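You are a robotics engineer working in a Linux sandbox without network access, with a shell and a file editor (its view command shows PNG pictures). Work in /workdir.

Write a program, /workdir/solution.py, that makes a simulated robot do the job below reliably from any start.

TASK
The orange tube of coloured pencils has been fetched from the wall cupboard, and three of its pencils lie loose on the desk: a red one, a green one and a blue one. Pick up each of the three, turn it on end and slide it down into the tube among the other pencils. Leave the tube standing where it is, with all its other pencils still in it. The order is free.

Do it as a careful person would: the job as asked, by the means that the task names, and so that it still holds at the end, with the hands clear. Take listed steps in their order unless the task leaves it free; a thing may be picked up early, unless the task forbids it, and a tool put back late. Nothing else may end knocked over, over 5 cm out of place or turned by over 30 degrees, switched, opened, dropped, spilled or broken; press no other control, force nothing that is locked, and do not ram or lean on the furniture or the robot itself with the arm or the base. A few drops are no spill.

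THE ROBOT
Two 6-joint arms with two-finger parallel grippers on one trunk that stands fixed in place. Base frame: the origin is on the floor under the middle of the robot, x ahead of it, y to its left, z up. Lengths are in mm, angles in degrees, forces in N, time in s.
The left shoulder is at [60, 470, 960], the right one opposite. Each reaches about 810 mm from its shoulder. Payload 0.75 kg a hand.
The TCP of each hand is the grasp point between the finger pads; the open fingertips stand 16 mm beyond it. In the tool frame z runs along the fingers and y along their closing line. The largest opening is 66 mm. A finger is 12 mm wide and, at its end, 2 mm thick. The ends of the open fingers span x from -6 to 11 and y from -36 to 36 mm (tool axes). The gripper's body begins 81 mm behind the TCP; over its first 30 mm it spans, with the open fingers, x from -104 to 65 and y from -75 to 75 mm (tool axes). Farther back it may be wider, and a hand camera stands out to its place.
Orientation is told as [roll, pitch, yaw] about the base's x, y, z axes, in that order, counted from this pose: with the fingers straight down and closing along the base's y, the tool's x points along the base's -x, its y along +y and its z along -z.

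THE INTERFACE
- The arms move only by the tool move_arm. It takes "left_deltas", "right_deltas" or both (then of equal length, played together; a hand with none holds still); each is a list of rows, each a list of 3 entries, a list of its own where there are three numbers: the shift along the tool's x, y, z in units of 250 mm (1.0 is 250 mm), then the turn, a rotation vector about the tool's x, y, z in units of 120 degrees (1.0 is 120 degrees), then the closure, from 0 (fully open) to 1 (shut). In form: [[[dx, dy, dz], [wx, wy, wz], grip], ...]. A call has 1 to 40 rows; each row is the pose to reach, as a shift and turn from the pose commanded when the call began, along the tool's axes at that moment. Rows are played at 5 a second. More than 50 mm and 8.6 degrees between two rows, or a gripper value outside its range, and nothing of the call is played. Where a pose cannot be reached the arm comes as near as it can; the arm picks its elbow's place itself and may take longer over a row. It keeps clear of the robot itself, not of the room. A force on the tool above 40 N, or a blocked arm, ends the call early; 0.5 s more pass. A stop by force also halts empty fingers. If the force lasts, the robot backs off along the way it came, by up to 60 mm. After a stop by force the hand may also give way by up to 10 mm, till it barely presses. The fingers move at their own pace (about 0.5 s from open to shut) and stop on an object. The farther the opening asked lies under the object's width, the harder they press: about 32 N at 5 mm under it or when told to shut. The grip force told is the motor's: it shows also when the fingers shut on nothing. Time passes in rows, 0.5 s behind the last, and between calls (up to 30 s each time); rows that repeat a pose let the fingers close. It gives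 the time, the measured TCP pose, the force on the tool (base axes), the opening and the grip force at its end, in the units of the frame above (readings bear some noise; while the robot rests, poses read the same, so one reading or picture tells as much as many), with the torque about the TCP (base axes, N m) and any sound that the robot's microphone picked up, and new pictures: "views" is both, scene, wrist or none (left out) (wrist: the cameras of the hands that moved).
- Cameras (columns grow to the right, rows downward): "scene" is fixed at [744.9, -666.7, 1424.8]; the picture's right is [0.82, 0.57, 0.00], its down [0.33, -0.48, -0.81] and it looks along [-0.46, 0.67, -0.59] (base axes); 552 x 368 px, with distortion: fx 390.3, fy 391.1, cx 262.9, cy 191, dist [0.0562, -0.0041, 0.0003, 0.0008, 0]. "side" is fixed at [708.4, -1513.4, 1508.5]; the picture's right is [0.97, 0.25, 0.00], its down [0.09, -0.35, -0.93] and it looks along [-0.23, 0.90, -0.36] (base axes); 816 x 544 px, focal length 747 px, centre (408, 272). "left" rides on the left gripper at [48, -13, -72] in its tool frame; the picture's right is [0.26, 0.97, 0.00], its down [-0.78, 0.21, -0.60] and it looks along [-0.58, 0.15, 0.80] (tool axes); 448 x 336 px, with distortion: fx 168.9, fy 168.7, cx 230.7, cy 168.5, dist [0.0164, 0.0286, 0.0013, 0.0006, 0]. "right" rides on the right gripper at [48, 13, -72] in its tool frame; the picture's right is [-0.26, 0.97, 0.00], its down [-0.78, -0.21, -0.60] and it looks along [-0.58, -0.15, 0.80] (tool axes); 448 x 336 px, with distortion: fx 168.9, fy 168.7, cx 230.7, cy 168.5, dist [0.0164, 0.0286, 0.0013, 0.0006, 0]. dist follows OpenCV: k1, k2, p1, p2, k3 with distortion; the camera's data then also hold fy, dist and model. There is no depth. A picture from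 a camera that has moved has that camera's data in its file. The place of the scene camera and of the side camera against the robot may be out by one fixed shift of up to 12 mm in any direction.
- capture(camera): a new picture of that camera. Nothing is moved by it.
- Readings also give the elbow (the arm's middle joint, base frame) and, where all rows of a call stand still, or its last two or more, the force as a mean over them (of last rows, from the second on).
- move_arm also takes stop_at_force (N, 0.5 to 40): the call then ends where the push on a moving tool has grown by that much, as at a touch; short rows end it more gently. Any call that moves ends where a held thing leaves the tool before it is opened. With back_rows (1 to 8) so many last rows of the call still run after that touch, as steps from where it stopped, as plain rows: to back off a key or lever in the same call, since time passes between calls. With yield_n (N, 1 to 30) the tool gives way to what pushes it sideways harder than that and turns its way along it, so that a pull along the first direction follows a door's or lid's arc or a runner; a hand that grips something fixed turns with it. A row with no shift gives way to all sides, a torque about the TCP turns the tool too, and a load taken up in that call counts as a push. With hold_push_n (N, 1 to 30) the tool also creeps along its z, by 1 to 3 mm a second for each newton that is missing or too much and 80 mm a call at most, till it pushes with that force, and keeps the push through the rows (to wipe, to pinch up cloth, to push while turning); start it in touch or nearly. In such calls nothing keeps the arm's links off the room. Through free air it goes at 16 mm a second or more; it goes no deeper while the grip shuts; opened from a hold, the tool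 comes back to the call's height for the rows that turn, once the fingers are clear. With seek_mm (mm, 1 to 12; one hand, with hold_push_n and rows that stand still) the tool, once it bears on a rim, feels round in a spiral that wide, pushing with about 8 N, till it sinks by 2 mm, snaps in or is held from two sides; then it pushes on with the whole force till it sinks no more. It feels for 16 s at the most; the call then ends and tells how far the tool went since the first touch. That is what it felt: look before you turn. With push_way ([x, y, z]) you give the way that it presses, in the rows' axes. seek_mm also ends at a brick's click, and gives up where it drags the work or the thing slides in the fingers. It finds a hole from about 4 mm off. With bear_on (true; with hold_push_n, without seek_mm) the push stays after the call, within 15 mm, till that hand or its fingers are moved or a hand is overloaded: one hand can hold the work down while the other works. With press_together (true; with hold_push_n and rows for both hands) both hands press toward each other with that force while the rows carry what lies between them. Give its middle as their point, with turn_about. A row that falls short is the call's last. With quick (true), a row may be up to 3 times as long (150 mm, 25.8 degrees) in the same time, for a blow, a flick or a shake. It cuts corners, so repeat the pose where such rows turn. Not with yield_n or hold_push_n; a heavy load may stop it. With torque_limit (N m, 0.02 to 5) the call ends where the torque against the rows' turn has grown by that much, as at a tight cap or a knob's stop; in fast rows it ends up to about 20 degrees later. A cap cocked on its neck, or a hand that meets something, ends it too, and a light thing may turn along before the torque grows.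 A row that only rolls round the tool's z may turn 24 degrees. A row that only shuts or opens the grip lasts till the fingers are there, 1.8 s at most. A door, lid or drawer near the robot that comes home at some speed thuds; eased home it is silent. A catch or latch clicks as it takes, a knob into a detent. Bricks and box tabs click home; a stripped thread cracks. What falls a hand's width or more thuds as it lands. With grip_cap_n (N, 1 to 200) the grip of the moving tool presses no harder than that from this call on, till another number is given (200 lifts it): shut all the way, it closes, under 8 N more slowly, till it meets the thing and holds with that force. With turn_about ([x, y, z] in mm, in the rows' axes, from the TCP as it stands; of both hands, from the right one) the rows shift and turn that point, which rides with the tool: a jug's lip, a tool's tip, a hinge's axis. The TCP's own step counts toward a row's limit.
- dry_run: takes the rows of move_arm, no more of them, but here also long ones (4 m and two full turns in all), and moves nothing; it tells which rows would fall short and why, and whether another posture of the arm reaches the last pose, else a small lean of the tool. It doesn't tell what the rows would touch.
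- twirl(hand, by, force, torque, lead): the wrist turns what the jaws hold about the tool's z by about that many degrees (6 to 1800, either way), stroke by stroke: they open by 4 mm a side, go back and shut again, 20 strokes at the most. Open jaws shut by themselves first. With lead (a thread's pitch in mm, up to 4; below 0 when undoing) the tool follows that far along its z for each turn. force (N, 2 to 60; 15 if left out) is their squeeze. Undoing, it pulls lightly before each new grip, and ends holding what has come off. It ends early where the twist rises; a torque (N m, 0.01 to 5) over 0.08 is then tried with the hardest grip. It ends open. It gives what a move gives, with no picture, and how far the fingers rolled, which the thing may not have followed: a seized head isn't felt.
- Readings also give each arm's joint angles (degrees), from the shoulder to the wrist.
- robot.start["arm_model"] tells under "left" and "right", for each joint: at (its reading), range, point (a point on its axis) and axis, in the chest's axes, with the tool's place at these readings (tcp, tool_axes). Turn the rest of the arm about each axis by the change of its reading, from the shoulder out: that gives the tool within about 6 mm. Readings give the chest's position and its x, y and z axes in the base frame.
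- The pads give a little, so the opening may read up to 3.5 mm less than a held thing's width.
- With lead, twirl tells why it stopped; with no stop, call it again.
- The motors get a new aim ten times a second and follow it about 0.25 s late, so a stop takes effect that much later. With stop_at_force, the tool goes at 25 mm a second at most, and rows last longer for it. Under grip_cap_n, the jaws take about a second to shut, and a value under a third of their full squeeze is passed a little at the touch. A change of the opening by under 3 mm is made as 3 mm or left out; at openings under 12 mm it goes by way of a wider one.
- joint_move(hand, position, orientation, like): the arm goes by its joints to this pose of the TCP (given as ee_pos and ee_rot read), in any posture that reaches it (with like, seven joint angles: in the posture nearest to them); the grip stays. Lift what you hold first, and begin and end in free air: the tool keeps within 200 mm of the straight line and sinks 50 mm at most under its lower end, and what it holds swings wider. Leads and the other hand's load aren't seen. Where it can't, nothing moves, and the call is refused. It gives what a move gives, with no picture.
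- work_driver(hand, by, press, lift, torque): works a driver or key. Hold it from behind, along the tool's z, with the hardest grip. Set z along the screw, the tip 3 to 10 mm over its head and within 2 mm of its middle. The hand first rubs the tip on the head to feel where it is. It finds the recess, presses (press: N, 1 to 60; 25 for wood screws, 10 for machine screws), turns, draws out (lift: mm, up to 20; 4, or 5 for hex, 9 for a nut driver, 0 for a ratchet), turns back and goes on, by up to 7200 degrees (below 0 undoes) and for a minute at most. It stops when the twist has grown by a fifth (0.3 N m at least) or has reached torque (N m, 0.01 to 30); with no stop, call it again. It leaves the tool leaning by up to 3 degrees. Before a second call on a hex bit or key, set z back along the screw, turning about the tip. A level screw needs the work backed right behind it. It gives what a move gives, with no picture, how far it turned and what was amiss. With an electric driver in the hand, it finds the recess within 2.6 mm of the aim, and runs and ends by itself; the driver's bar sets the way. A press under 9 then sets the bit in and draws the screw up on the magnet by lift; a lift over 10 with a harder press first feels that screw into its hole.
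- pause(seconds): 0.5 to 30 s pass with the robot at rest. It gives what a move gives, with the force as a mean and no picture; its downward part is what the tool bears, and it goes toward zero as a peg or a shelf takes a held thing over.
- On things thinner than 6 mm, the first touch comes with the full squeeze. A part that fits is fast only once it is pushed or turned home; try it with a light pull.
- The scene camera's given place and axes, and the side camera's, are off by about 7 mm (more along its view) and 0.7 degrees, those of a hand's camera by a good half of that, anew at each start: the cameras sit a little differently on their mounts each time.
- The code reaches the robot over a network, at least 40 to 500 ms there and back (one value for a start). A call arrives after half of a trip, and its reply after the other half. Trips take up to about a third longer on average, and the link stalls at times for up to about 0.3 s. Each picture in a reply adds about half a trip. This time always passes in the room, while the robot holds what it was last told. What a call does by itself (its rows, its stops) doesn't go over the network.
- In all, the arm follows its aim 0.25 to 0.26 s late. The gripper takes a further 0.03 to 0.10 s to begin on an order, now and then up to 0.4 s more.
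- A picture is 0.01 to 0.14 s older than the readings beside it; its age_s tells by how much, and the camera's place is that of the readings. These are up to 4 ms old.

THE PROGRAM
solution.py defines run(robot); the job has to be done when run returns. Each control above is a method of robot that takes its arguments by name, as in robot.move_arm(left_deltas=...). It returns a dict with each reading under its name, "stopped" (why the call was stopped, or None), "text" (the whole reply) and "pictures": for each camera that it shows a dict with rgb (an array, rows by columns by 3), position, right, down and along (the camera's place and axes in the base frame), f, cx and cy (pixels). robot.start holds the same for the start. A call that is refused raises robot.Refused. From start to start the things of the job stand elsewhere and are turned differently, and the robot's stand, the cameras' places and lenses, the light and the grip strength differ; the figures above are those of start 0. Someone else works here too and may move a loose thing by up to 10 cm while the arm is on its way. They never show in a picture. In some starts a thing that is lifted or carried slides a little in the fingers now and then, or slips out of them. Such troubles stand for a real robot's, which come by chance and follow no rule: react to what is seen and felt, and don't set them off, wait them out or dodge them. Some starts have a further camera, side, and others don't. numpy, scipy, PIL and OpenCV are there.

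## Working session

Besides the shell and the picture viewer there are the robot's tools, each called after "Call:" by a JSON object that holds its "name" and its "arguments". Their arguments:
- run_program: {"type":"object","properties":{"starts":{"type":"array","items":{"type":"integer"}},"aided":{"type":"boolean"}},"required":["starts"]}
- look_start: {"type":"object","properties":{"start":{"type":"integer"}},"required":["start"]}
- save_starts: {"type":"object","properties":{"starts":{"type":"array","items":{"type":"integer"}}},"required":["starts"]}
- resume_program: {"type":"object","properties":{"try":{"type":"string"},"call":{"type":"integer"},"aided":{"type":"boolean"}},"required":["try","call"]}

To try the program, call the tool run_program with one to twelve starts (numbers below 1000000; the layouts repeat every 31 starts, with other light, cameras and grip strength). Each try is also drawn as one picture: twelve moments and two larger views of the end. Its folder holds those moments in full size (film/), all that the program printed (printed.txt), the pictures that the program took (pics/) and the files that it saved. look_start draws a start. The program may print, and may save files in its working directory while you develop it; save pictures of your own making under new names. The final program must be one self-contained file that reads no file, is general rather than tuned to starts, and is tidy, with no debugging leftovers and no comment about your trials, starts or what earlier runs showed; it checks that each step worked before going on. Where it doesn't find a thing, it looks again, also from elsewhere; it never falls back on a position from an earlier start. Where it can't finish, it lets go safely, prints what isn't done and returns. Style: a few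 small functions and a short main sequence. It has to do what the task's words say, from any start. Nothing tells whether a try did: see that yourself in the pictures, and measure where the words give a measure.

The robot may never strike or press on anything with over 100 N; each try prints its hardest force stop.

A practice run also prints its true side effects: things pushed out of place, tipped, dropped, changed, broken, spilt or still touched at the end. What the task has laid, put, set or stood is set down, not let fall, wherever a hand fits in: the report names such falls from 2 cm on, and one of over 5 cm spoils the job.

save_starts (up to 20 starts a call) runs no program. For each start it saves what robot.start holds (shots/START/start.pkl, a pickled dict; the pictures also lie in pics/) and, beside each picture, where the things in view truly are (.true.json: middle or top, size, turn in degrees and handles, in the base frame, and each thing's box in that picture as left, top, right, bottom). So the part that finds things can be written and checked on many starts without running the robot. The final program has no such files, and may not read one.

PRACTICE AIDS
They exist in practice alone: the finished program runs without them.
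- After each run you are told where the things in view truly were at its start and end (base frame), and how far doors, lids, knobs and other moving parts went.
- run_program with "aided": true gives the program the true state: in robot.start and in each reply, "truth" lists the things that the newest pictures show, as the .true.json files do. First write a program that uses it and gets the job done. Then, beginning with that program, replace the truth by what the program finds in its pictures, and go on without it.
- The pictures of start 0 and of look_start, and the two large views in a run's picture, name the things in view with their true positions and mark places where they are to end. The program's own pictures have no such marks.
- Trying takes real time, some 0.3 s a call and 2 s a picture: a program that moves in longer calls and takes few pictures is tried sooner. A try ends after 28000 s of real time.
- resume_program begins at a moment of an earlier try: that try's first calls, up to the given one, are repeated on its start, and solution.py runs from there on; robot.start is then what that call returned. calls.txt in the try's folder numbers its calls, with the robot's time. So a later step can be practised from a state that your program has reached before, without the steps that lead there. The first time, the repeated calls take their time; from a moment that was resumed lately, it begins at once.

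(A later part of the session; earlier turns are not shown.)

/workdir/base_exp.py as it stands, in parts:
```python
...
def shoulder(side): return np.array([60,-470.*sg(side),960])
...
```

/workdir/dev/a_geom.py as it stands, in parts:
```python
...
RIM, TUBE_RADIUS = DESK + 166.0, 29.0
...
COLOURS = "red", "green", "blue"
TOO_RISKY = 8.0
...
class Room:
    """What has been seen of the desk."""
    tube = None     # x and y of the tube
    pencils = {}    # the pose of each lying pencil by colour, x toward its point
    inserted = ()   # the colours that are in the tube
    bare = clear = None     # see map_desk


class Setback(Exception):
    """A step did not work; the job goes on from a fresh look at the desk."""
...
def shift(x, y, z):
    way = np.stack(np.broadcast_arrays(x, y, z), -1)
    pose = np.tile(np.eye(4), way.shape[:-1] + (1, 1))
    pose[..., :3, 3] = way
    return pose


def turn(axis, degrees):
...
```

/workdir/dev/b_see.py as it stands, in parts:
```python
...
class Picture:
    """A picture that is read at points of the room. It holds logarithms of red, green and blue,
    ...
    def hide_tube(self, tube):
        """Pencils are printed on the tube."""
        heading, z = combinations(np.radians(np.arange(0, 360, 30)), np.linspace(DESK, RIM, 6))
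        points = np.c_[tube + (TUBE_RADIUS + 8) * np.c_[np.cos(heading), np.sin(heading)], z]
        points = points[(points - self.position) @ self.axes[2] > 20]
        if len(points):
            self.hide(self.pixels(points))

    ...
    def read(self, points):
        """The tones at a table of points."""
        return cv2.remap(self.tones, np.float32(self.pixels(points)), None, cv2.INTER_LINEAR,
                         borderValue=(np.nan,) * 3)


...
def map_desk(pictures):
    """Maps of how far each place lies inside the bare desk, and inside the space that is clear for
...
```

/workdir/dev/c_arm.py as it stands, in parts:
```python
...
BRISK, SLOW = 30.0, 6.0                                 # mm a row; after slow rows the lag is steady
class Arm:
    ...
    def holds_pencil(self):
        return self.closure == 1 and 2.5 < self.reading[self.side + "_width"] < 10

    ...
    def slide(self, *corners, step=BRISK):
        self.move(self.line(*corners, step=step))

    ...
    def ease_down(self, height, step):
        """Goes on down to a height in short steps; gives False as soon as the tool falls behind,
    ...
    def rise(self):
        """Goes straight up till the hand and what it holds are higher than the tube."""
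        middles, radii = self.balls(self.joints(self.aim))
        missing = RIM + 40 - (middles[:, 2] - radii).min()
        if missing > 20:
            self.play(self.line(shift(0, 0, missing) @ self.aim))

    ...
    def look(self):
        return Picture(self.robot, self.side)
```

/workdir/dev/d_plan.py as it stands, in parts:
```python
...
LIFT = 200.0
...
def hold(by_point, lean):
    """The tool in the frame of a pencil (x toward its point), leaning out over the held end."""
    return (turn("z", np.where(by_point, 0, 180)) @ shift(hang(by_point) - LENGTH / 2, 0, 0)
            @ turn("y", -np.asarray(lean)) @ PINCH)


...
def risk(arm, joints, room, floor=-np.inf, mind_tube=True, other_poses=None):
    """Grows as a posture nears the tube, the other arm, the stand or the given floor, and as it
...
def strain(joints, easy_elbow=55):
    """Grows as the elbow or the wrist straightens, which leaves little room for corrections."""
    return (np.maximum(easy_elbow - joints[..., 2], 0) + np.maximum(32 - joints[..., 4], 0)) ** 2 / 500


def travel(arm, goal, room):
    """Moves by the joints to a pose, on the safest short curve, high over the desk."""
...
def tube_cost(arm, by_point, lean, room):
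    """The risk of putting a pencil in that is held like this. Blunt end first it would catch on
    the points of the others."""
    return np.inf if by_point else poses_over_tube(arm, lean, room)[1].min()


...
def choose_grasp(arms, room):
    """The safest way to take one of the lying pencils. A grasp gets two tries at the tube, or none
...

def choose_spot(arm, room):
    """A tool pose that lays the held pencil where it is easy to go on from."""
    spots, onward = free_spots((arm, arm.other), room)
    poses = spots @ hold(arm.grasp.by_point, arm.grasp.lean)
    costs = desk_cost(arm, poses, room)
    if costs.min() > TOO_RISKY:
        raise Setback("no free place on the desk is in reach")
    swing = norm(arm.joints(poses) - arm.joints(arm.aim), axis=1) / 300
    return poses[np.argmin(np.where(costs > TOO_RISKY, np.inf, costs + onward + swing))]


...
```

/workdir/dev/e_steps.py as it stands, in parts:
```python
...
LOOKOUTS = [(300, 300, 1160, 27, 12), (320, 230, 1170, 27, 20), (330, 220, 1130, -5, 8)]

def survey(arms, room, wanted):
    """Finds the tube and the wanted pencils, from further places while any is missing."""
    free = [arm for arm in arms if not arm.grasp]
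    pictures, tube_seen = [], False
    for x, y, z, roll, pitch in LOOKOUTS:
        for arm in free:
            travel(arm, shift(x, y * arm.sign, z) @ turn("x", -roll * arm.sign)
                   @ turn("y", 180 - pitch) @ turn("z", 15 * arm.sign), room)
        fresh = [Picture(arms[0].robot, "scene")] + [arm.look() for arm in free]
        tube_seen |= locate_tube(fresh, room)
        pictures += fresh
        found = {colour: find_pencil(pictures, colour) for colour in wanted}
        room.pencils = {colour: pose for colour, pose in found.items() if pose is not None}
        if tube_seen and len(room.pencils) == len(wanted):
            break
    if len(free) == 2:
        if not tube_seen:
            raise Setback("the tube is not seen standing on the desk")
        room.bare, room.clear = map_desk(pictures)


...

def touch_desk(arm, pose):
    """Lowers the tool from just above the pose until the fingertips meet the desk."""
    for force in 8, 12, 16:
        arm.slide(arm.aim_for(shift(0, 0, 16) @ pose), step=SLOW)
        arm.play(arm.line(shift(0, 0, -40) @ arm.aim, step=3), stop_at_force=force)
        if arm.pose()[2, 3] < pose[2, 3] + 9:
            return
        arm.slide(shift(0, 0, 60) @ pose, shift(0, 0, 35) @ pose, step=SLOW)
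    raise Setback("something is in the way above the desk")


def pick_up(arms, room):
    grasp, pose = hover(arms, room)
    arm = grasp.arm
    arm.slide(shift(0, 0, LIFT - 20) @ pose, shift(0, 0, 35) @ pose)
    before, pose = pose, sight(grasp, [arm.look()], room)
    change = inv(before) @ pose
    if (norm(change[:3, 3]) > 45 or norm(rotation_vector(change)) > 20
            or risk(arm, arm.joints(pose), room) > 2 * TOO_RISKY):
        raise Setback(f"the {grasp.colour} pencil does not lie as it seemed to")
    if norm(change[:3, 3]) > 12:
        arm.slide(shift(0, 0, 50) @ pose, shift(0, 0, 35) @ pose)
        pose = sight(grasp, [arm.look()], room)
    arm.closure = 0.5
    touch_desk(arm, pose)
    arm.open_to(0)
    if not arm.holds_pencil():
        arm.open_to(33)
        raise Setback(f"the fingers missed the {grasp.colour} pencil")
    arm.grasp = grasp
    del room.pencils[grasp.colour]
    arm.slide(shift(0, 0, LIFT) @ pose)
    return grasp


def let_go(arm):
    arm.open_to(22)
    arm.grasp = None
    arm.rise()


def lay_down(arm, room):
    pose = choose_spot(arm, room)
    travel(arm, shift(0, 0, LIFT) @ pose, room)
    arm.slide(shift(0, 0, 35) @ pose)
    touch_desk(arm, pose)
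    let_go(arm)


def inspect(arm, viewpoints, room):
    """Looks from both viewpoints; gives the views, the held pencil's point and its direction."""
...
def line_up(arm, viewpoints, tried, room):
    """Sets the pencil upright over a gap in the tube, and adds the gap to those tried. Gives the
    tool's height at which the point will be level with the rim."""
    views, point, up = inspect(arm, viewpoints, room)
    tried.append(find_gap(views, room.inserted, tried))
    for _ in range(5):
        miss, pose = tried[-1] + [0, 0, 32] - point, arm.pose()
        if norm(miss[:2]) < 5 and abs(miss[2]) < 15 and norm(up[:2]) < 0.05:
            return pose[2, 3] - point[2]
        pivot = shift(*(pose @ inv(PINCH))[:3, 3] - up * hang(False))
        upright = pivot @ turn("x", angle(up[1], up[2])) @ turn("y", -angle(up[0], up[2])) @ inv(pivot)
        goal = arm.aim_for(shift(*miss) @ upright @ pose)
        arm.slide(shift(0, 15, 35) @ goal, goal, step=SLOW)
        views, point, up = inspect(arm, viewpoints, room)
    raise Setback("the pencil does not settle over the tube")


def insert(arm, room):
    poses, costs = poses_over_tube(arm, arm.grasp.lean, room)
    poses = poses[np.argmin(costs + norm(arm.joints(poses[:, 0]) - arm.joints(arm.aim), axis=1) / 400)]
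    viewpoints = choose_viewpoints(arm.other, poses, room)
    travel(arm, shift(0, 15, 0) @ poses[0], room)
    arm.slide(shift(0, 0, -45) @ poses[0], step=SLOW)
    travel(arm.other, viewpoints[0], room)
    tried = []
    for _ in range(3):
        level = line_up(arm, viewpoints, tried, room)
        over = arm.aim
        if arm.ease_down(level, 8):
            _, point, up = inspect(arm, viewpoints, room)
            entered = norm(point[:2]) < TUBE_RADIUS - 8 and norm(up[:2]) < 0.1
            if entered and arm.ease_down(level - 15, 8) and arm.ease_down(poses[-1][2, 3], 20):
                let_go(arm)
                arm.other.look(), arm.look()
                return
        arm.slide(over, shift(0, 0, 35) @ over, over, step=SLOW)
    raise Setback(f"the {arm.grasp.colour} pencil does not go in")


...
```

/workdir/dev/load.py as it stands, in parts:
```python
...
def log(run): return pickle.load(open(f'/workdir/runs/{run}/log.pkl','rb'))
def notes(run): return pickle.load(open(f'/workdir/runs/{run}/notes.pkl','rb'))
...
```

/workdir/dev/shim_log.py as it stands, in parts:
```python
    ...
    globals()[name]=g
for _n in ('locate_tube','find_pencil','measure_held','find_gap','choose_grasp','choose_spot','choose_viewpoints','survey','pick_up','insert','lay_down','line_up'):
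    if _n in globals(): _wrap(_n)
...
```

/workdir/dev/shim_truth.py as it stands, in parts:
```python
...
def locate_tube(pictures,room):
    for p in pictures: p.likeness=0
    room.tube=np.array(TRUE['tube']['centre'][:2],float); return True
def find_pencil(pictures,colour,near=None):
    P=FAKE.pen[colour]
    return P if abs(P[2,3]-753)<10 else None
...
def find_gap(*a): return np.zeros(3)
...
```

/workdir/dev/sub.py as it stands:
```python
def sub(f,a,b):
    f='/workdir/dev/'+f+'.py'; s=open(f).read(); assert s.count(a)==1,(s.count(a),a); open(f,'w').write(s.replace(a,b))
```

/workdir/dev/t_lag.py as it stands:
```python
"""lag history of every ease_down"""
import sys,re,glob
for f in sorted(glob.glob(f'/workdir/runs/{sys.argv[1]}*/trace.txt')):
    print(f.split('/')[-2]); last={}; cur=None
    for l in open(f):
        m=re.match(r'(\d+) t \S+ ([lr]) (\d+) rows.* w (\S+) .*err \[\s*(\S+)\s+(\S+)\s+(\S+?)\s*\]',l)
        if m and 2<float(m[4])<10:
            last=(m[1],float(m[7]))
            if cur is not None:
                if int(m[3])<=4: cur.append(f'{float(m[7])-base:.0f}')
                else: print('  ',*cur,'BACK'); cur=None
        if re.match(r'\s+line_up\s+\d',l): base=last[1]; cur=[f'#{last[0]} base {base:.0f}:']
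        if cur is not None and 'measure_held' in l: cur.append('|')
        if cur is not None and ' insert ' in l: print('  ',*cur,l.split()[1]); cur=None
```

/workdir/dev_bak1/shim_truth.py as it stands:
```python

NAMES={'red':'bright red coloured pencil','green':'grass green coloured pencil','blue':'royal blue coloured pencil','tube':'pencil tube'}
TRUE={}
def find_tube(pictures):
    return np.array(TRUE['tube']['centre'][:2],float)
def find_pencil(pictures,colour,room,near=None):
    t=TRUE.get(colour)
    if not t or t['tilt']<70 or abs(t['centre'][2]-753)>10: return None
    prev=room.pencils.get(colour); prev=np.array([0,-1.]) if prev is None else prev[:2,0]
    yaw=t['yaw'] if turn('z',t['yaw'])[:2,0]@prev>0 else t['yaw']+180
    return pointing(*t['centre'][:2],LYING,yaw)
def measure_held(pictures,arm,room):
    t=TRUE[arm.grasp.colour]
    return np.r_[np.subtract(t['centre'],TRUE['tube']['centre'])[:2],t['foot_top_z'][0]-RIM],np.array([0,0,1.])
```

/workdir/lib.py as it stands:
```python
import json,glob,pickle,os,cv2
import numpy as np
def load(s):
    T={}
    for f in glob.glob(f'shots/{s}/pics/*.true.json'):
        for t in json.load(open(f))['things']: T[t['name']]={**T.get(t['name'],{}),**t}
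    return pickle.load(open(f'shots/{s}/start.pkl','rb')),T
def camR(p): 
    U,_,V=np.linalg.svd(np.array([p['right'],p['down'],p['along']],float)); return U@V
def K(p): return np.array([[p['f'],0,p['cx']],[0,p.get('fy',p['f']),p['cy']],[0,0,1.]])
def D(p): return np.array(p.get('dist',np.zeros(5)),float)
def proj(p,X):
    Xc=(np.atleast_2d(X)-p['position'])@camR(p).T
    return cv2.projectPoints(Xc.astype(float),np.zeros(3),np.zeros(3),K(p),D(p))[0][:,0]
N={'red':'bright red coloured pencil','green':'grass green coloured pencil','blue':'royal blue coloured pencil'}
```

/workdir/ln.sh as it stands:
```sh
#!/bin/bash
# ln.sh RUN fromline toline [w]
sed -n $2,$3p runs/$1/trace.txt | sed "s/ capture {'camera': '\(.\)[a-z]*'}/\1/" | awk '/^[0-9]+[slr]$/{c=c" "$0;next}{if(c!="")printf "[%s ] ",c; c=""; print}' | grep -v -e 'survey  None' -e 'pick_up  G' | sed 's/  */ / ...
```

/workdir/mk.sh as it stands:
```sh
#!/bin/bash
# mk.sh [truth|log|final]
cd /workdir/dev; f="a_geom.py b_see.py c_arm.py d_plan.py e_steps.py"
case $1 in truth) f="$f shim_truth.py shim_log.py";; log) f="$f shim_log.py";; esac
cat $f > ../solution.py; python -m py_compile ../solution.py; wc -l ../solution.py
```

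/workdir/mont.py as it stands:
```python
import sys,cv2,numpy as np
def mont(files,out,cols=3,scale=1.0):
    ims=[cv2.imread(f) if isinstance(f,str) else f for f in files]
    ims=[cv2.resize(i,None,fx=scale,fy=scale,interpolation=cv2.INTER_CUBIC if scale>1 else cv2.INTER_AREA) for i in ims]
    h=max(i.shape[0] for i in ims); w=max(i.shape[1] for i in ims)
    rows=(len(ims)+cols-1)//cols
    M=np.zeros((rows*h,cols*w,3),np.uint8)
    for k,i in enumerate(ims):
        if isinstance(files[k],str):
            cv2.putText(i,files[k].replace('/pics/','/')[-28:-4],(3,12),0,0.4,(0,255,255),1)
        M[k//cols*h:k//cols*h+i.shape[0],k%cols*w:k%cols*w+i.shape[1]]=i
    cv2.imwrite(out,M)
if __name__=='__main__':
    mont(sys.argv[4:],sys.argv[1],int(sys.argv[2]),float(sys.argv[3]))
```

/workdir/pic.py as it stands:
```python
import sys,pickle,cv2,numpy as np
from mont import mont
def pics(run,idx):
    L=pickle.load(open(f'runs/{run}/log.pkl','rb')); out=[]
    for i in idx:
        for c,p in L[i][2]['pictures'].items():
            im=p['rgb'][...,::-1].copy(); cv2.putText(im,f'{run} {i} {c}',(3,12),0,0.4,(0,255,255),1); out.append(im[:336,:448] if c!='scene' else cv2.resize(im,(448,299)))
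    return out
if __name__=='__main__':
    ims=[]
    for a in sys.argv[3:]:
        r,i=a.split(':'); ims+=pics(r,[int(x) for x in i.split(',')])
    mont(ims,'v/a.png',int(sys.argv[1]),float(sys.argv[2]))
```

```bash
cd /workdir && python pic.py 3 1.0 013_start8:32 013_start5:10 013_start30:10 013_start9:143,145,150 2>&1 | tail -2; ./ln.sh 013_start9 205 240 | grep -v ' w 66.0'
```

```text
139 t 258.5 r 2 [513.1,-0.8,1087.3] [119.1,87.7,10.9] F [0.7,1,5.5] w 6.2 err [-0.9 -0.5 8.5] 0.7deg q [ 36 41 70 117 42 54]
140 t 259.8 r 2 [512.8,-0.7,1080.7] [121.2,87.6,13.1] F [1.1,3.1,6.3] w 6.2 err [-1.2 -0.4 9.1] 0.8deg q [ 36 41 71 119 42 52]
141 t 261.1 r 2 [513,-0.5,1074.2] [120.5,87.7,12.4] F [1.7,3,6] w 6.2 err [-1. -0.2 9.8] 0.7deg q [ 36 42 71 119 43 51]
142 t 262.3 r 2 [513.1,-0.8,1067.5] [122.3,87.7,14.2] F [1.2,1.5,6.1] w 6.2 err [-0.9 -0.5 10.3] 0.7deg q [ 36 43 72 120 43 50]
[ 143l ] 144 t 268.2 l 22 [503.1,136.9,1017.1] [69.7,3.6,175.5] F [-17.2,4.7,-0.7] w 65.8 err [-0.9 1.2 -0.8] 0.6deg q [ -18 40 71 -75 70 -160]
[ 145l ] measure_held green ([11.1 3.4 4.4] [0.003 0.016 1. ]) [3.2,3.3] TRUE [530,-4,1011] 180 [519,-9] 0
146 t 269.9 r 1 [512.5,-1.5,1067.2] [130.5,87.1,22.5] F [2.9,4.3,8.8] w 6.2 err [-1.5 -1.2 16. ] 1.4deg q [ 35 43 72 121 44 49]
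147 t 270.9 r 1 [513.3,-1.5,1067.1] [137.7,86.6,29.5] F [3.2,3,10.5] w 6.2 err [-0.7 -1.2 21.8] 2.0deg q [ 35 43 72 122 45 48]
148 t 275.6 r 19 [512.7,-1.6,1092.1] [118,87.9,9.9] F [5.5,4,6.3] w 6.2 err [-1.3 -1.3 6.1] 0.5deg q [ 35 40 70 116 42 55]
[ 149l ] 150 t 281.4 l 22 [459.8,121.3,1007.2] [-57.1,5.9,33.6] F [15.5,-8.7,-1.3] w 65.8 err [ 3.7 -1.8 -12.1] 1.4deg q [-33 20 96 -68 25 -15]
[ 151l ] measure_held green ([ 9.5 2.6 24.5] [0.003 0.015 1. ]) [3.4,3.2] TRUE [528,-6,1033] 179 [519,-9] 0
 find_gap [-9. -7.5 0. ]
152 t 285.9 r 15 [496.3,-10.7,1086] [116.1,88.5,8.1] F [12.1,10.4,1.2] w 6.2 err [ 1.3 2. -7.3] 0.9deg q [ 36 37 76 119 43 52]
[ 153l ] 154 t 291.8 l 22 [502.4,134.3,1017.4] [69.7,3.8,175.3] F [-16.3,4.2,0.8] w 65.8 err [-1.6 -1.4 -0.5] 0.7deg q [ -18 40 71 -75 70 -160]
[ 155l ] measure_held green ([-8.1 -5.4 21.9] [0.01 0.023 1. ]) [3.2,3.3] TRUE [511,-15,1028] 179 [519,-9] 0
 line_up 1062.2482585784883
156 t 293.7 r 2 [495.3,-12.3,1084.1] [123,88,14.8] F [8.3,6.8,1.3] w 6.2 err [ 0.3 0.4 -1.9] 0.5deg q [ 36 37 77 121 43 50]
157 t 297.4 r 14 [494,-13.6,1100.8] [129,87.3,20.9] F [3.3,4.5,5] w 6.2 err [-1. -0.9 7.5] 0.7deg q [ 36 36 76 119 43 52]
[ 158l ] 159 t 303.2 l 22 [459.3,120.9,1007.6] [-57,6.4,33.7] F [14.2,-8.4,-1.8] w 65.8 err [ 3.2 -2.2 -11.7] 1.8deg q [-33 20 96 -68 25 -16]
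[ 160l ] measure_held green ([-6.8 -8.5 36. ] [-0. 0.007 1. ]) [3.4,3.2] TRUE [510,-17,1042] 179 [519,-9] 0
 find_gap [-13.5 3. 0. ]
161 t 307.5 r 14 [486.2,-1.9,1098.9] [138.1,87,30] F [2,3,6.7] w 6.2 err [-2.2 0.3 9.6] 0.8deg q [ 37 36 76 122 42 50]
[ 162l ] 163 t 313.4 l 22 [503.8,136.7,1018.4] [70,3.7,175.7] F [-17.3,5.5,-0.7] w 65.8 err [-0.2 1. 0.5] 0.5deg q [ -18 40 71 -76 70 -160]
[ 164l ] measure_held green ([-15.4 5.7 35.1] [-0.003 -0.002 1. ]) [3.2,3.3] TRUE [503,-5,1040] 179 [519,-9] 0
 line_up 1061.0360448910064
165 t 315.4 r 2 [486,-2.4,1091.9] [138.4,87,30.3] F [2.5,3.7,6.2] w 6.2 err [-2.4 -0.2 9.6] 0.8deg q [ 37 37 77 123 43 48]
```

View /workdir/v/a.png

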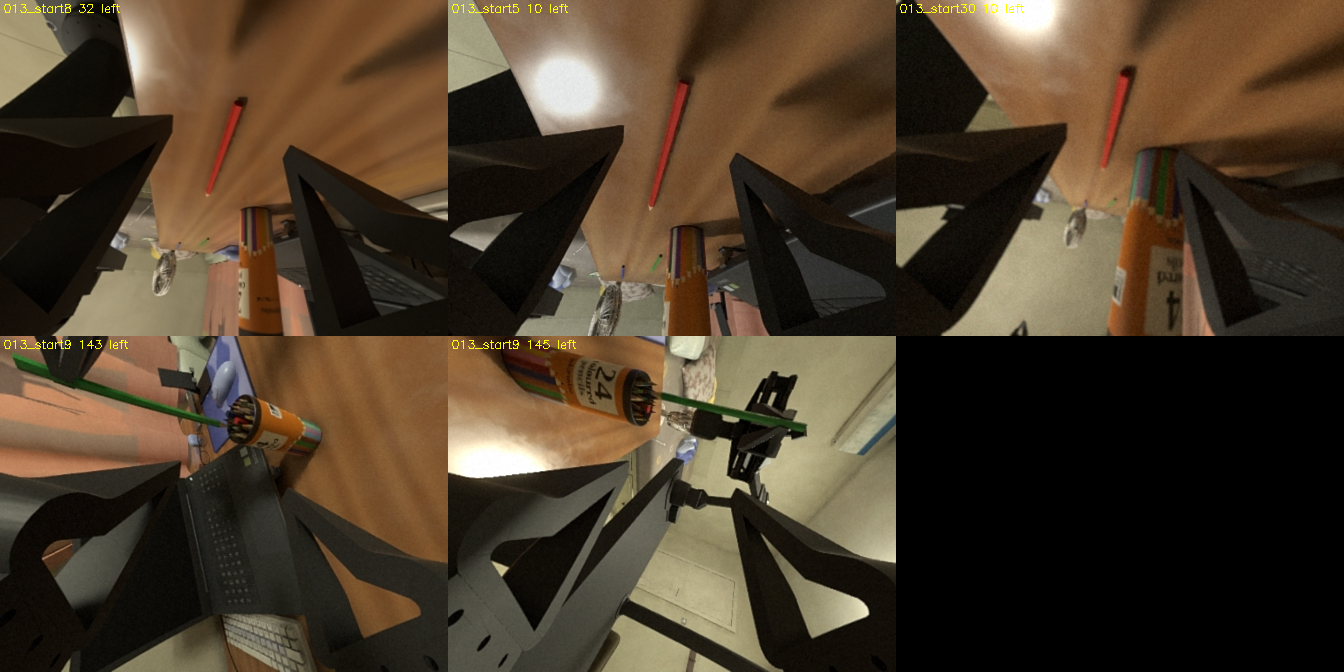

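```bash
cd /workdir && sed -i 's/last=(m\[1\],float/last=(m[1]+m[2],float/' dev/t_lag.py && python dev/t_lag.py 013
```

```text
013_start0
   #21l base 6: -0 0 0 1 0 | 0 0 -1 0 0 -1 -1 -1 None
   #71r base -16: 7 12 BACK
   #83r base -8: 6 BACK
   #94r base 7: 1 2 2 1 2 | 1 1 0 0 -0 0 0 1 2 None
   #164l base 9: 1 1 1 1 1 | 0 -1 1 1 1 1 1 -3 None
013_start30
   #42l base 7: 1 -0 0 0 | 1 0 0 -0 0 -0 -0 1 -0 None
   #110l base 8: -1 -0 -1 -1 -1 | -1 -2 -1 -1 -2 -2 -2 None
   #173l base 8: 0 0 0 0 | 1 0 2 1 1 1 1 1 None
013_start4
   #53l base 2: 0 2 3 3 3 | 3 3 3 3 4 4 4 4 4 None
   #123l base 7: 0 1 1 1 2 | 1 2 2 1 2 2 2 2 None
   #203l base 9: -0 -0 -0 0 -0 | -0 -0 -0 0 0 -0 -0 -0 None
013_start5
   #30l base 6: 0 0 -0 -0 | -1 0 -0 -1 1 0 -1 -0 None
   #93l base 1: 2 5 BACK
   #103l base 6: -1 -1 -0 1 1 | 0 0 1 1 1 0 0 1 None
   #147r base -24: 8 14 BACK
   #161r base -26: 5 8 13 BACK
   #172r base -25: 6 8 11 BACK
   #189r base -24: 6 9 BACK
   #199r base -26: 4 7 10 BACK
   #210r base -24: 5 9 BACK
013_start8
   #54l base 5: -0 -1 0 0 | 0 -0 0 -0 -0 -0 -1 -0 None
   #117l base 7: 1 0 1 1 | -0 -1 0 0 1 1 1 1 None
   #196l base 8: 0 0 -0 -0 -0 | -1 -0 -0 -0 1 0 0 -1 None
013_start9
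   #21l base 7: 0 0 1 -0 0 | 0 0 0 -0 -1 -2 -2 -3 None
   #67r base 8: 1 2 2 2 | -0 1 1 0 1 1 -0 -2 -3 None
   #135r base 10: -2 -1 -0 0 | 6 12 BACK
   #152r base -7: 5 BACK
   #161r base 10: 0 -0 0 0 0 | 0 0 -0 -1 -0 -0 -2 -5 None
```

```bash
cd /workdir && ./ln.sh 013_start5 314 345; cat dev/fake.py fk.sh
```

```text
216 t 454.9 r 15 [501,96.8,1106.4] [-7.9,85.5,-115.7] F [14.8,14.8,-0.5] w 5.5 err [ 3.3 3.6 -16.3] 1.3deg q [45 51 45 92 27 86]
 insert SETBACK the blue pencil does not go in
217 t 457.6 l 9 [301.9,297.5,1152.4] [-24.3,-16,-8.6] F [-0.7,-2.1,-10.2] w 65.8 err [ 1.9 -2.5 -7.6] 1.3deg q [-22 -13 90 -20 83 -11]
[ 218s 219l ] locate_tube tube True [512.9 105.5] [2.8,2.3] TRUE [505,119,833] 0
 choose_spot <[381.2 -41.5 765.5] hd 120>
220 t 463.4 r 18 [381.7,-42,972.4] [0.7,0.7,-60] F [-7.8,-10,-1.2] w 5.5 err [ 0.4 -0.5 6.9] 1.0deg q [ 53 49 38 0 92 113]
221 t 465.5 r 6 [383.8,-39.5,809.9] [0.8,0.2,-59.8] F [1.4,1.4,4.5] w 5.5 err [2.6 2. 9.4] 0.8deg q [ 53 58 55 0 67 113]
222 t 467.4 r 5 [381.7,-41.1,781.4] [0.2,0,-60.2] F [-5.1,-7,4.2] w 5.5 err [3.1 2.6 9.3] 1.0deg q [ 53 60 56 0 64 113]
223 t 469.8 r 14 8 [380.8,-42.2,766.7] [-0.2,-0.2,-60.1] F [0.7,2.8,2.5] w 5.5 STOP err [ 2.2 1.5 34.6] 0.6deg q [ 53 62 56 0 63 113]
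224 t 471.2 r 2 [381.3,-42.5,766.8] [-0.1,-0.3,-60.1] F [-0.5,-1.8,-0.2] w 21.6 err [ 0.5 -0.3 0.1] 0.1deg q [ 53 62 56 0 63 113]
225 t 473.5 r 7 [380,-43.9,952] [-1.8,-1.1,-60.2] F [1.3,2.1,-6.9] w 21.6 err [ -0.8 -1.7 -18.1] 1.8deg q [ 53 52 38 0 92 113]
 lay_down None
226 t 474.8 l 1 [301.3,300.3,1155.2] [-23.7,-16.3,-8.6] F [-1.9,0.1,-8.5] w 65.8 err [ 1.3 0.3 -4.8] 1.0deg q [-22 -14 89 -19 83 -11]
227 t 478.0 r 11 [300.3,-300.1,1159.2] [24.5,-16.7,8] F [9.3,4.9,8.8] w 66.0 err [ 0.3 -0.1 -0.8] 0.7deg q [ 22 -14 89 20 83 12]
[ 228s 229l 230r ] locate_tube tube True [513.1 106.3] [2.8,2.3,0.9] TRUE [505,119,833] 0
 find_pencil blue <[ 434.3 -115.4 753.5] hd -56> TRUE [417,-103,753] 90
 choose_grasp G(1.2 left blue pt=False lean=30 t2)
 pick_up SETBACK no clear way for the left arm
"""kinematic dry run of the planner with true places"""
import sys,os,importlib.util,time; sys.path.insert(0,'/workdir')
import numpy as np
from lib import load,N
from scipy.spatial.transform import Rotation as Rot
src=''.join(open(f'/workdir/dev/{f}.py').read() for f in 'a_geom b_see c_arm d_plan e_steps shim_truth shim_log'.split())
def trial(s,verbose=False,change=None):
    M={}; exec(src,M)
    st,T=load(s)
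    class F:
        Refused=Exception
        def __init__(f):
            f.start=st; f.state=dict(st); f.t=0; f.held={}
            f.pose={h:M['Arm'](f,h).pose() for h in ('left','right')}
            f.pen={c:M['pointing'](*T[N[c]]['centre'][:2],753.5,-90) for c in N}
            f.tube=dict(T['pencil tube']); f.npic=0
            if change: change(f,M)
        def truth(f):
            o=[f.tube]
            for c,P in f.pen.items():
                o.append(dict(name=N[c],centre=list(P[:3,3].round()),yaw=M['angle'](P[1,0],P[0,0]).round(),tilt=np.degrees(np.arccos(min(1,abs(P[2,0])))).round(),foot_top_z=[(P[2,3]-87.5*abs(P[2,0])).round()]))
            return o
        def capture(f,camera):
            f.npic+=1
            return dict(pictures={camera:st['pictures']['scene']},truth=f.truth())
        def move_arm(f,**k):
            h='left' if 'left_deltas' in k else 'right'; rows=k[h+'_deltas']; P0=f.pose[h]; last=P0
            assert 1<=len(rows)<=40
            for d,w,g in rows:
                X=np.eye(4); X[:3,3]=np.array(d)*250; X[:3,:3]=Rot.from_rotvec(np.array(w)*120,degrees=True).as_matrix(); P=P0@X
                dd=np.linalg.inv(last)@P; assert np.linalg.norm(dd[:3,3])<50 and np.linalg.norm(M['rotation_vector'](dd))<8.6,(dd,); last=P
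            f.pose[h]=P; f.t+=len(rows)/5+.6
            if h in f.held: f.pen[f.held[h][0]]=P@f.held[h][1]
            if g==1 and h not in f.held:
                c=min(f.pen,key=lambda c:np.linalg.norm(f.pen[c][:3,3]-P[:3,3]+P[:3,0]*60)); 
                f.held[h]=(c,np.linalg.inv(M['shift'](0,0,24)@P)@f.pen[c])
            if g<1 and h in f.held:
                c=f.held.pop(h)[0]
                if f.pen[c][2,3]<760: f.pen[c][2,3]=753.5
            f.state.update({h+'_ee_pos':list(P[:3,3].round(1)),h+'_ee_rot':list(Rot.from_matrix(P[:3,:3]@np.diag([-1,1,-1.])).as_euler('xyz',degrees=True).round(2)),h+'_width':6 if h in f.held else 66*(1-g),'stopped':None,'text':'','time_s':round(f.t,1),'truth':[]})
            return dict(f.state)
    f=F(); os.chdir('/tmp'); t=time.time()
    M['FAKE']=f
    def bare(p):
        from scipy import ndimage
        P=M['table'](np.arange(*M['AREA'][0],5.),np.arange(*M['AREA'][1],5.),750)-np.subtract(T[N['red']]['centre'],[435,215,0]); w=(P[...,0]>335)&(P[...,0]<595)&(P[...,1]>-445)
        return [5*(ndimage.distance_transform_edt(w)-ndimage.distance_transform_edt(~w)) for w in (w,np.logical_or.accumulate(w[::-1])[::-1])]
    M['map_desk']=bare
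    try: M['run'](f)
    finally: os.chdir('/workdir')
    print(s,'sim',round(f.t),'pics',f.npic,'cpu',round(time.time()-t,1),'view',M['ROOM'][0].view_cost.round(1),*[l.split('G(')[1].split(')')[0].replace('pt=False ','').replace('lean=','').replace(' t2','').replace('right','R').replace('left','L').replace('=True','')+' |' for l in M['TEXT'] if 'choose_grasp' in l and 'G(' in l])
    if verbose: print('\n'.join(l.replace('np.float64','') for l in M['TEXT']))
    return M
if __name__=='__main__':
    for s in sys.argv[1:]:
        if s!='v': trial(int(s),'v' in sys.argv)
#!/bin/bash
seq 0 30 | OMP_NUM_THREADS=1 xargs -P 2 -n 1 python dev/fake.py 2>&1 | grep -v -e 'not done: \[\]' -e Gimbal | sort -n | uniq -c | cut -c6-220 | head -50
```

```bash
cd /workdir && cat dev/load.py dev/data.py; cat > dev/t_absent.py <<'E'
"""scores of pencils that are in the tube or held, in survey pictures"""
import sys,glob,pickle; sys.path.insert(0,'/workdir/dev')
import numpy as np
M={}; exec(''.join(open(f'/workdir/dev/{f}.py').read() for f in 'a_geom b_see'.split()),M)
class R:
    def __init__(s,o): s.o=o
    def capture(s,camera): return s.o
for d in sorted(sum([glob.glob(f'/workdir/runs/{p}*') for p in sys.argv[1:]],[])):
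    try: L=pickle.load(open(d+'/log.pkl','rb')); Nn=pickle.load(open(d+'/notes.pkl','rb'))
    except Exception as e: continue
    ab=[];pr=[]
    for name,idx,extra,v,T in Nn:
        if name=='find_tube' and L[idx[0]][1]['camera']=='scene':
            P=[M['Picture'](R(L[i][2]),L[i][1]['camera']) for i in idx]; room=M['Room'](); room.tube=np.array(T['tube']['centre'][:2]); M['locate_tube'](P,room)
            for c in M['COLOURS']:
                pose=M['find_pencil'](P,c); s=round(P[-1].score)
                if abs(T[c]['centre'][2]-841)<6: ab.append(f'{c[0]}{s}'+(f'@{idx[0]}' if s>90 else ''))
                elif T[c]['centre'][2]<760: pr.append(f'{c[0]}{s}')
    print(d.split('/')[-1],'absent',*[a for a in ab if a[1:]!='0'],f'({len(ab)})','| present min',sorted(pr,key=lambda s:int(s[1:]))[:3])
E
python dev/t_absent.py 012 013 2>&1 | tail -20
```

```text
import pickle,numpy as np,types
def module(parts='a_geom b_see c_arm d_plan e_steps'):
    m=types.ModuleType('m'); exec(compile(''.join(open(f'/workdir/dev/{f}.py').read() for f in parts.split()),'/workdir/solution.py','exec'),m.__dict__); return m
def log(run): return pickle.load(open(f'/workdir/runs/{run}/log.pkl','rb'))
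def notes(run): return pickle.load(open(f'/workdir/runs/{run}/notes.pkl','rb'))
class Replay:
    def __init__(s,o): s.o=o; s.start=o
    def capture(s,camera): return s.o
def picture(m,L,i):
    p=m.Picture(Replay(L[i][2]),L[i][1]['camera']); p.index=i; return p
import sys,glob,os; sys.path[:0]=['/workdir','/workdir/dev']
from load import *
import lib
np.set_printoptions(precision=2,suppress=True,linewidth=200)
NAMES={**lib.N,'tube':'pencil tube'}
def start_pic(m,s,cam):
    st,T=lib.load(s); p=m.Picture(Replay(st),cam); p.tag=f's{s}{cam}'; p.cam=cam
    return p,{k:T.get(n) for k,n in NAMES.items()}
def cases(m,run,name,limit=99):
    L=log(run); n=0
    for nm,idx,extra,val,T in notes(run):
        if nm==name and n<limit:
            n+=1; ps=[picture(m,L,i) for i in idx]
            for p in ps: p.cam=L[p.index][1]['camera']; p.tag=f'{run}:{p.index}{p.cam[0]}'
            yield ps,extra,val,T
def runs(*pat): return sorted(os.path.basename(r) for p in pat for r in glob.glob(f'/workdir/runs/{p}*') if os.path.exists(r+'/notes.pkl'))
012_start0 absent (15) | present min ['g191', 'g192', 'g194']
012_start2 absent (8) | present min ['g190', 'g193', 'g194']
012_start23 absent (8) | present min ['g173', 'g173', 'g174']
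012_start4 absent (10) | present min ['r158', 'g159', 'g161']
012_start5 absent (0) | present min ['g168', 'b186', 'b189']
012_start8 absent (2) | present min ['b136', 'g185', 'g185']
013_start0 absent (8) | present min ['g188', 'g189', 'g195']
013_start30 absent (9) | present min ['g185', 'g185', 'g186']
013_start4 absent (9) | present min ['b0', 'b149', 'g153']
013_start5 absent (10) | present min ['g157', 'b178', 'b192']
013_start8 absent (8) | present min ['g186', 'g187', 'g187']
013_start9 absent (8) | present min ['g181', 'g183', 'g183']
```

```bash
cd /workdir && cp -r dev dev_bak2 && cat > /tmp/ed.py <<'E'
import sys; sys.path.insert(0,'/workdir/dev')
from sub import sub
s=open('/workdir/dev/e_steps.py').read()
a=s.index('def survey'); b=s.index('def touch_desk')
s=s[:a]+'''def survey(arms, room):
    """Finds the tube and the lying pencils, from further places while any is unaccounted for."""
    free = [arm for arm in arms if not arm.grasp]
    held = [arm.grasp.colour for arm in arms if arm.grasp]
    pictures, tube_seen = [], False
    for x, y, z, roll, pitch in LOOKOUTS:
        for arm in free:
            travel(arm, shift(x, y * arm.sign, z) @ turn("x", -roll * arm.sign)
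                   @ turn("y", 180 - pitch) @ turn("z", 15 * arm.sign), room)
        fresh = [Picture(arms[0].robot, "scene")] + [arm.look() for arm in free]
        tube_seen |= locate_tube(fresh, room)
        pictures += fresh
        found = {colour: find_pencil(pictures, colour) for colour in COLOURS if colour not in held}
        room.pencils = {colour: pose for colour, pose in found.items() if pose is not None}
        room.inserted = [colour for colour in room.inserted if colour not in room.pencils]
        if tube_seen and (held or len(room.pencils) + len(room.inserted) == len(COLOURS)):
            break
    if not held:
        if not tube_seen:
            raise Setback("the tube is not seen standing on the desk")
        room.bare, room.clear = map_desk(pictures)


def sight(grasp, picture, room):
    """Looks again for the chosen pencil; gives the tool pose that takes it."""
    picture.hide_tube(room.tube)
    pencil = find_pencil([picture], grasp.colour, room.pencils[grasp.colour])
    if pencil is None:
        raise Setback(f"the {grasp.colour} pencil is not where it was")
    room.pencils[grasp.colour] = pencil
    return pencil @ hold(grasp.by_point, grasp.lean)


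def hover(arms, room):
    """Brings a hand high over a pencil which, as seen from there, it can take."""
    for _ in range(3):
        grasp = choose_grasp(arms, room)
        arm = grasp.arm
        travel(arm, choose_hover(arm, room.pencils[grasp.colour] @ hold(grasp.by_point, 0), room), room)
        picture = arm.look()
        locate_tube([picture, Picture(arm.robot, "scene")], room)
        pose = sight(grasp, picture, room)
        if pose[:3, 1] @ arm.aim[:3, 1] > 0.7 and risk(arm, arm.joints(pose), room) < TOO_RISKY:
            return grasp, pose
    raise Setback("no pencil can be taken as planned")


'''+s[b:]
s=s.replace('sight(grasp, [arm.look()], room)','sight(grasp, arm.look(), room)')
open('/workdir/dev/e_steps.py','w').write(s)
sub('d_plan','def choose_spot(','''def choose_hover(arm, pose, room):
    """A tool pose that points at this one from high above, leaning toward the shoulder."""
    outward, tilts = shift(*pose[:3, 3]) @ turn("z", arm.joints(pose)[0]), np.array([0, 8, 16, 24])
    poses = outward @ turn("y", -tilts) @ shift(0, 0, LIFT + 30) @ inv(outward) @ pose
    joints = arm.joints(poses)
    return poses[np.argmin(risk(arm, joints, room) + strain(joints) + np.abs(tilts - 8) / 40)]


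def choose_spot(''')
E
python /tmp/ed.py; cat dev/shim_truth.py; cat dev/t_see.py | head -40
```

```text
TRUE={}
def locate_tube(pictures,room):
    for p in pictures: p.likeness=0
    room.tube=np.array(TRUE['tube']['centre'][:2],float); return True
def find_pencil(pictures,colour,near=None):
    P=FAKE.pen[colour]
    return P if abs(P[2,3]-753)<10 else None
def centre_on_tube(p): return p
def find_gap(*a): return np.zeros(3)
def measure_held(pictures,colour,h):
    P=FAKE.pen[colour]; t=np.array(TRUE['tube']['centre'][:2],float)
    return P[:3,3]+87.5*P[:3,0]-np.r_[t,RIM],-P[:3,0]
from data import *
import time
m=module(); what=sys.argv[1]
def tube_xy(p,F):
    r=F[:3,3]-p.position; return (p.position+r*(916-p.position[2])/r[2])[:2]
def pen(p,c,T,near=None):
    P=m.find_pencil([p],c,near)
    if P is None: return f'{c[0]} --{p.score:.0f}'
    e=P[:2,3]-T[c]['centre'][:2]
    return f'{c[0]} {e[0]:.0f},{e[1]:.0f} h{m.angle(P[1,0],P[0,0]):.0f} L{p.info[0]:.0f} {np.sort(p.info[1])[0]:.2f}/{np.sort(p.info[1])[1]:.2f}'
def one(p,T):
    F=m.find_tube(p); s=f'{p.tag} {p.likeness:.1f} '
    if F is not None: s+=str((tube_xy(p,F)-T['tube']['centre'][:2]).round().astype(int))+f' z{F[2,3]-916:.0f}'
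    p.hide_tube(tube_xy(p,F) if F is not None else np.array(T['tube']['centre'][:2]))
    print(s,*[' | '+pen(p,c,T) for c in m.COLOURS])
t=time.time()
if what=='start':
    for s in range(40): one(*start_pic(m,s,'scene'))
if what=='survey':
    for r in runs(*sys.argv[3:]):
        for ps,e,v,T in cases(m,r,'find_tube',int(sys.argv[2])):
            for p in ps: one(p,T)
if what=='near':
    for r in runs(*sys.argv[3:]):
        n=0
        for ps,(c,tube,near),v,T in cases(m,r,'find_pencil'):
            if near is None or n>=int(sys.argv[2]): continue
            n+=1; ps[0].hide_tube(tube); print(ps[0].tag,round(ps[0].position[2]),pen(ps[0],c,T,near),round(ps[0].score))
if what=='held':
    for r in runs(*sys.argv[3:]):
        for ps,e,v,T in cases(m,r,'measure_held',int(sys.argv[2])):
            c=e[1]; P=T[c]
            try: tube,point,up=m.measure_held(ps,c)
            except m.Setback as x: print(ps[0].tag,x,[getattr(p,'likeness',0) for p in ps]); continue
            if e[2]: point=point+up*18
            mid=point+up*87.5; tr=np.subtract(P['centre'],T['tube']['centre'])-[0,0,83]
            print(ps[0].tag,c,'like',np.array([p.likeness for p in ps]),'tube',(tube-T['tube']['centre'][:2]).round(),'pt',point.round(1),'mid err',(mid-tr).round(1),'tilt',np.degrees(up[:2]).round(1),min(P['tilt'],180-P['tilt']))
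print(time.time()-t)
```

```bash
cd /workdir && cat > /tmp/ed.py <<'E'
import sys; sys.path.insert(0,'/workdir/dev')
from sub import sub
sub('a_geom','''    tube = None     # x and y of the tube
    pencils = {}    # the pose of each lying pencil by colour, x toward its point
    inserted = ()   # the colours that are in the tube
    bare = clear = None     # see map_desk
''','''
    def __init__(self):
        self.tube = None                    # x and y
        self.pencils = {}                   # the pose of each lying pencil by colour, x to its point
        self.inserted = set()               # the colours that have gone into the tube
        self.bare = self.clear = None       # see map_desk
''')
sub('e_steps','''    held = [arm.grasp.colour for arm in arms if arm.grasp]
    pictures, tube_seen = [], False
    for x, y, z, roll, pitch in LOOKOUTS:''','''    held = {arm.grasp.colour for arm in arms if arm.grasp}
    pictures, tube_seen = [], False
    if not held:
        room.pencils.clear()
    for x, y, z, roll, pitch in LOOKOUTS + LOOKOUTS[:1]:''')
sub('e_steps','''        room.pencils = {colour: pose for colour, pose in found.items() if pose is not None}
        room.inserted = [colour for colour in room.inserted if colour not in room.pencils]
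        if tube_seen and (held or len(room.pencils) + len(room.inserted) == len(COLOURS)):''','''        room.pencils.update({colour: pose for colour, pose in found.items() if pose is not None})
        room.inserted -= held | set(room.pencils)
        if tube_seen and (held or len(room.pencils) + len(room.inserted) == len(COLOURS)):''')
sub('e_steps','shift(0, 15, 35) @ goal','shift(0, 15 * arm.sign, 40) @ goal')
sub('e_steps','find_gap(views, room.inserted, tried)','find_gap(views, room.inserted - {arm.grasp.colour}, tried)')
s=open('/workdir/dev/e_steps.py').read()
a=s.index('    travel(arm, shift(0, 15, 0) @ poses[0], room)')
s=s[:a]+'''    travel(arm, shift(0, 15 * arm.sign, 0) @ poses[0], room)
    arm.slide(shift(0, 0, -45) @ poses[0], step=SLOW)
    travel(arm.other, viewpoints[0], room)
    tried = []
    for _ in range(4):
        level = line_up(arm, viewpoints, tried, room)
        over = arm.aim
        arm.slide(shift(0, 0, level + 18 - arm.pose()[2, 3]) @ over, step=SLOW)
        if arm.ease_down(level, 8):
            _, point, up = inspect(arm, viewpoints, room)
            if norm(point[:2]) < TUBE_RADIUS - 8 and norm(up[:2]) < 0.1 and arm.ease_down(level - 15, 8):
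                room.inserted.add(arm.grasp.colour)
                if arm.ease_down(poses[-1][2, 3], 20):
                    return let_go(arm)
        arm.slide(over, shift(0, 15 * arm.sign, 40) @ over, over, step=SLOW)
    raise Setback(f"the {arm.grasp.colour} pencil does not go in")


def regroup(arms):
    """Notes which hands are empty and lifts both clear; gives the grasp that still holds."""
    for arm in arms:
        if arm.grasp and not arm.holds_pencil():
            let_go(arm)
        arm.rise()
        if not arm.grasp:
            arm.closure = 0.0
    return arms[0].grasp or arms[1].grasp


def advance(arms, room, giving_up):
    """Brings one pencil into the tube or to a better place; gives False when nothing is left to do."""
    grasp = regroup(arms)
    survey(arms, room)
    if not grasp and (giving_up or not room.pencils):
        return False
    grasp = grasp or pick_up(arms, room)
    if grasp.tries and not giving_up and tube_cost(grasp.arm, False, grasp.lean, room) < TOO_RISKY:
        grasp.arm.grasp = grasp._replace(tries=grasp.tries - 1)
        insert(grasp.arm, room)
    else:
        lay_down(grasp.arm, room)
    return True


def run(robot):
    arms = Arm(robot, "left"), Arm(robot, "right")
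    arms[0].other, arms[1].other = arms[::-1]
    room = Room()
    for rounds_left in range(24, 0, -1):
        try:
            if not advance(arms, room, giving_up=rounds_left <= 3):
                break
        except (Setback, robot.Refused) as setback:
            print(setback)
    for colour in set(COLOURS) - room.inserted:
        print(f"Not done: the {colour} pencil has not been seen to go into the tube.")
'''
open('/workdir/dev/e_steps.py','w').write(s)
sub('shim_log',"'lay_down','line_up')","'lay_down','line_up','let_go')")
E
python /tmp/ed.py; sed -i 's/Refused=Exception/Refused=type("R",(Exception,),{})/' dev/fake.py; ./mk.sh log; time ./fk.sh
```

```text
898 ../solution.py
 1 0 sim 241 pics 39 cpu 2.8 view 6.2 1.1 R blue 0 | 1.1 L red 0 | 3.7 R green pt 10 t0 | 1.0 R green 0 |
 1 1 sim 198 pics 39 cpu 2.8 view 5.6 0.1 L red 10 | 0.2 R blue 10 | 3.1 R green pt 10 t0 | 0.2 R green 10 |
 1 2 sim 175 pics 33 cpu 2.4 view 5.5 0.1 L red 10 | 0.3 R blue 10 | 0.9 R green 0 |
 1 3 sim 249 pics 45 cpu 3.5 view 6.4 0.8 L red 20 | 3.4 R green pt 10 t0 | 0.5 L green 20 | 3.7 R blue pt 0 t0 | 0.4 L blue 20 |
 1 4 sim 251 pics 45 cpu 3.6 view 5.8 1.0 L red 38 | 3.9 R green pt 10 t0 | 0.2 L green 20 | 3.8 R blue pt 0 t0 | 0.2 L blue 20 |
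 1 5 sim 257 pics 45 cpu 3.2 view 6.2 0.3 L red 10 | 4.7 R green pt 38 t0 | 0.6 L green 20 | 4.9 R blue pt 0 t0 | 0.7 L blue 20 |
 1 6 sim 201 pics 39 cpu 2.7 view 5.9 0.4 R blue 10 | 0.4 L red 0 | 3.2 R green pt 10 t0 | 0.4 R green 0 |
 1 7 sim 205 pics 39 cpu 2.9 view 5.9 0.7 R blue 0 | 0.7 L red 0 | 3.3 R green pt 10 t0 | 0.6 R green 0 |
 1 8 sim 250 pics 45 cpu 3.5 view 6.7 2.1 L red 38 | 3.1 R green pt 10 t0 | 0.3 L green 10 | 3.4 R blue pt 0 t0 | 0.3 L blue 20 |
 1 9 sim 225 pics 39 cpu 2.9 view 6.0 0.8 R blue 0 | 1.1 L red 0 | 3.5 R green pt 10 t0 | 0.7 R green 0 |
 1 10 sim 201 pics 39 cpu 2.6 view 5.7 0.2 L red 10 | 0.4 R blue 0 | 3.0 R green pt 10 t0 | 0.3 R green 0 |
 1 11 sim 173 pics 33 cpu 2.1 view 5.7 0.3 L red 10 | 0.4 R blue 0 | 1.2 R green 0 |
 1 12 sim 198 pics 39 cpu 2.4 view 5.6 0.2 L red 10 | 0.2 R blue 10 | 3.1 R green pt 10 t0 | 0.3 R green 0 |
 1 13 sim 202 pics 39 cpu 2.3 view 5.9 0.5 R blue 0 | 0.5 L red 0 | 3.2 R green pt 10 t0 | 0.4 R green 0 |
 1 14 sim 199 pics 39 cpu 2.6 view 5.6 0.1 L red 10 | 0.3 R blue 0 | 3.3 R green pt 10 t0 | 0.3 R green 0 |
 1 15 sim 202 pics 39 cpu 2.6 view 5.7 0.2 L red 10 | 0.4 R blue 0 | 3.2 R green pt 10 t0 | 0.4 R green 0 |
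 1 16 sim 208 pics 39 cpu 3.1 view 5.5 0.1 L red 10 | 0.5 R blue 0 | 3.1 R green pt 10 t0 | 0.5 R green 0 |
 1 17 sim 203 pics 39 cpu 2.8 view 5.7 0.3 L red 10 | 0.5 R blue 0 | 3.3 R green pt 10 t0 | 0.5 R green 0 |
 1 18 sim 203 pics 39 cpu 2.7 view 5.6 0.2 L red 10 | 1.0 R blue 0 | 3.8 R green pt 10 t0 | 1.0 R green 0 |
 1 19 sim 255 pics 45 cpu 3.4 view 5.9 0.3 L red 20 | 3.3 R blue 20 t0 | 0.6 L blue 0 | 3.5 R green pt 10 t0 | 0.3 L green 20 |
 1 20 sim 209 pics 39 cpu 2.8 view 5.6 0.1 L red 10 | 0.3 R blue 0 | 3.2 R green pt 10 t0 | 0.3 R green 0 |
 1 21 sim 200 pics 39 cpu 2.8 view 5.6 0.1 R blue 10 | 0.4 L red 0 | 3.1 R green pt 10 t0 | 0.1 R green 10 |
 1 22 sim 171 pics 33 cpu 2.3 view 5.5 0.1 R blue 10 | 0.2 L red 10 | 1.0 R green 0 |
 1 23 sim 201 pics 39 cpu 3.4 view 5.5 0.1 R blue 10 | 0.4 L red 0 | 3.1 R green pt 10 t0 | 0.1 R green 10 |
 1 24 sim 201 pics 39 cpu 3.1 view 5.5 0.1 L red 10 | 0.1 R blue 10 | 3.2 R green pt 10 t0 | 0.2 R green 0 |
 1 25 sim 210 pics 39 cpu 3.9 view 5.9 0.5 L red 10 | 1.4 R blue 0 | 4.1 R green pt 10 t0 | 1.4 R green 0 |
 1 26 sim 201 pics 39 cpu 2.9 view 5.7 0.2 L red 10 | 0.4 R blue 0 | 3.0 R green pt 10 t0 | 0.3 R green 0 |
 1 27 sim 201 pics 39 cpu 2.9 view 5.7 0.3 R blue 10 | 0.4 L red 10 | 3.2 R green pt 10 t0 | 0.3 R green 0 |
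 1 28 sim 252 pics 45 cpu 3.8 view 6.0 0.5 L red 30 | 3.9 R blue 30 t0 | 0.3 L blue 20 | 3.4 R green pt 10 t0 | 0.3 L green 20 |
 1 29 sim 202 pics 39 cpu 3.0 view 5.7 0.3 L red 10 | 0.8 R blue 0 | 3.6 R green pt 10 t0 | 0.7 R green 0 |
 1 30 sim 232 pics 45 cpu 3.8 view 6.7 2.0 L red 38 | 3.3 R green pt 20 t0 | 0.3 L green 10 | 4.1 R blue pt 10 t0 | 0.2 L blue 20 |
real	0m56.003s
user	1m38.726s
sys	0m3.898s
```

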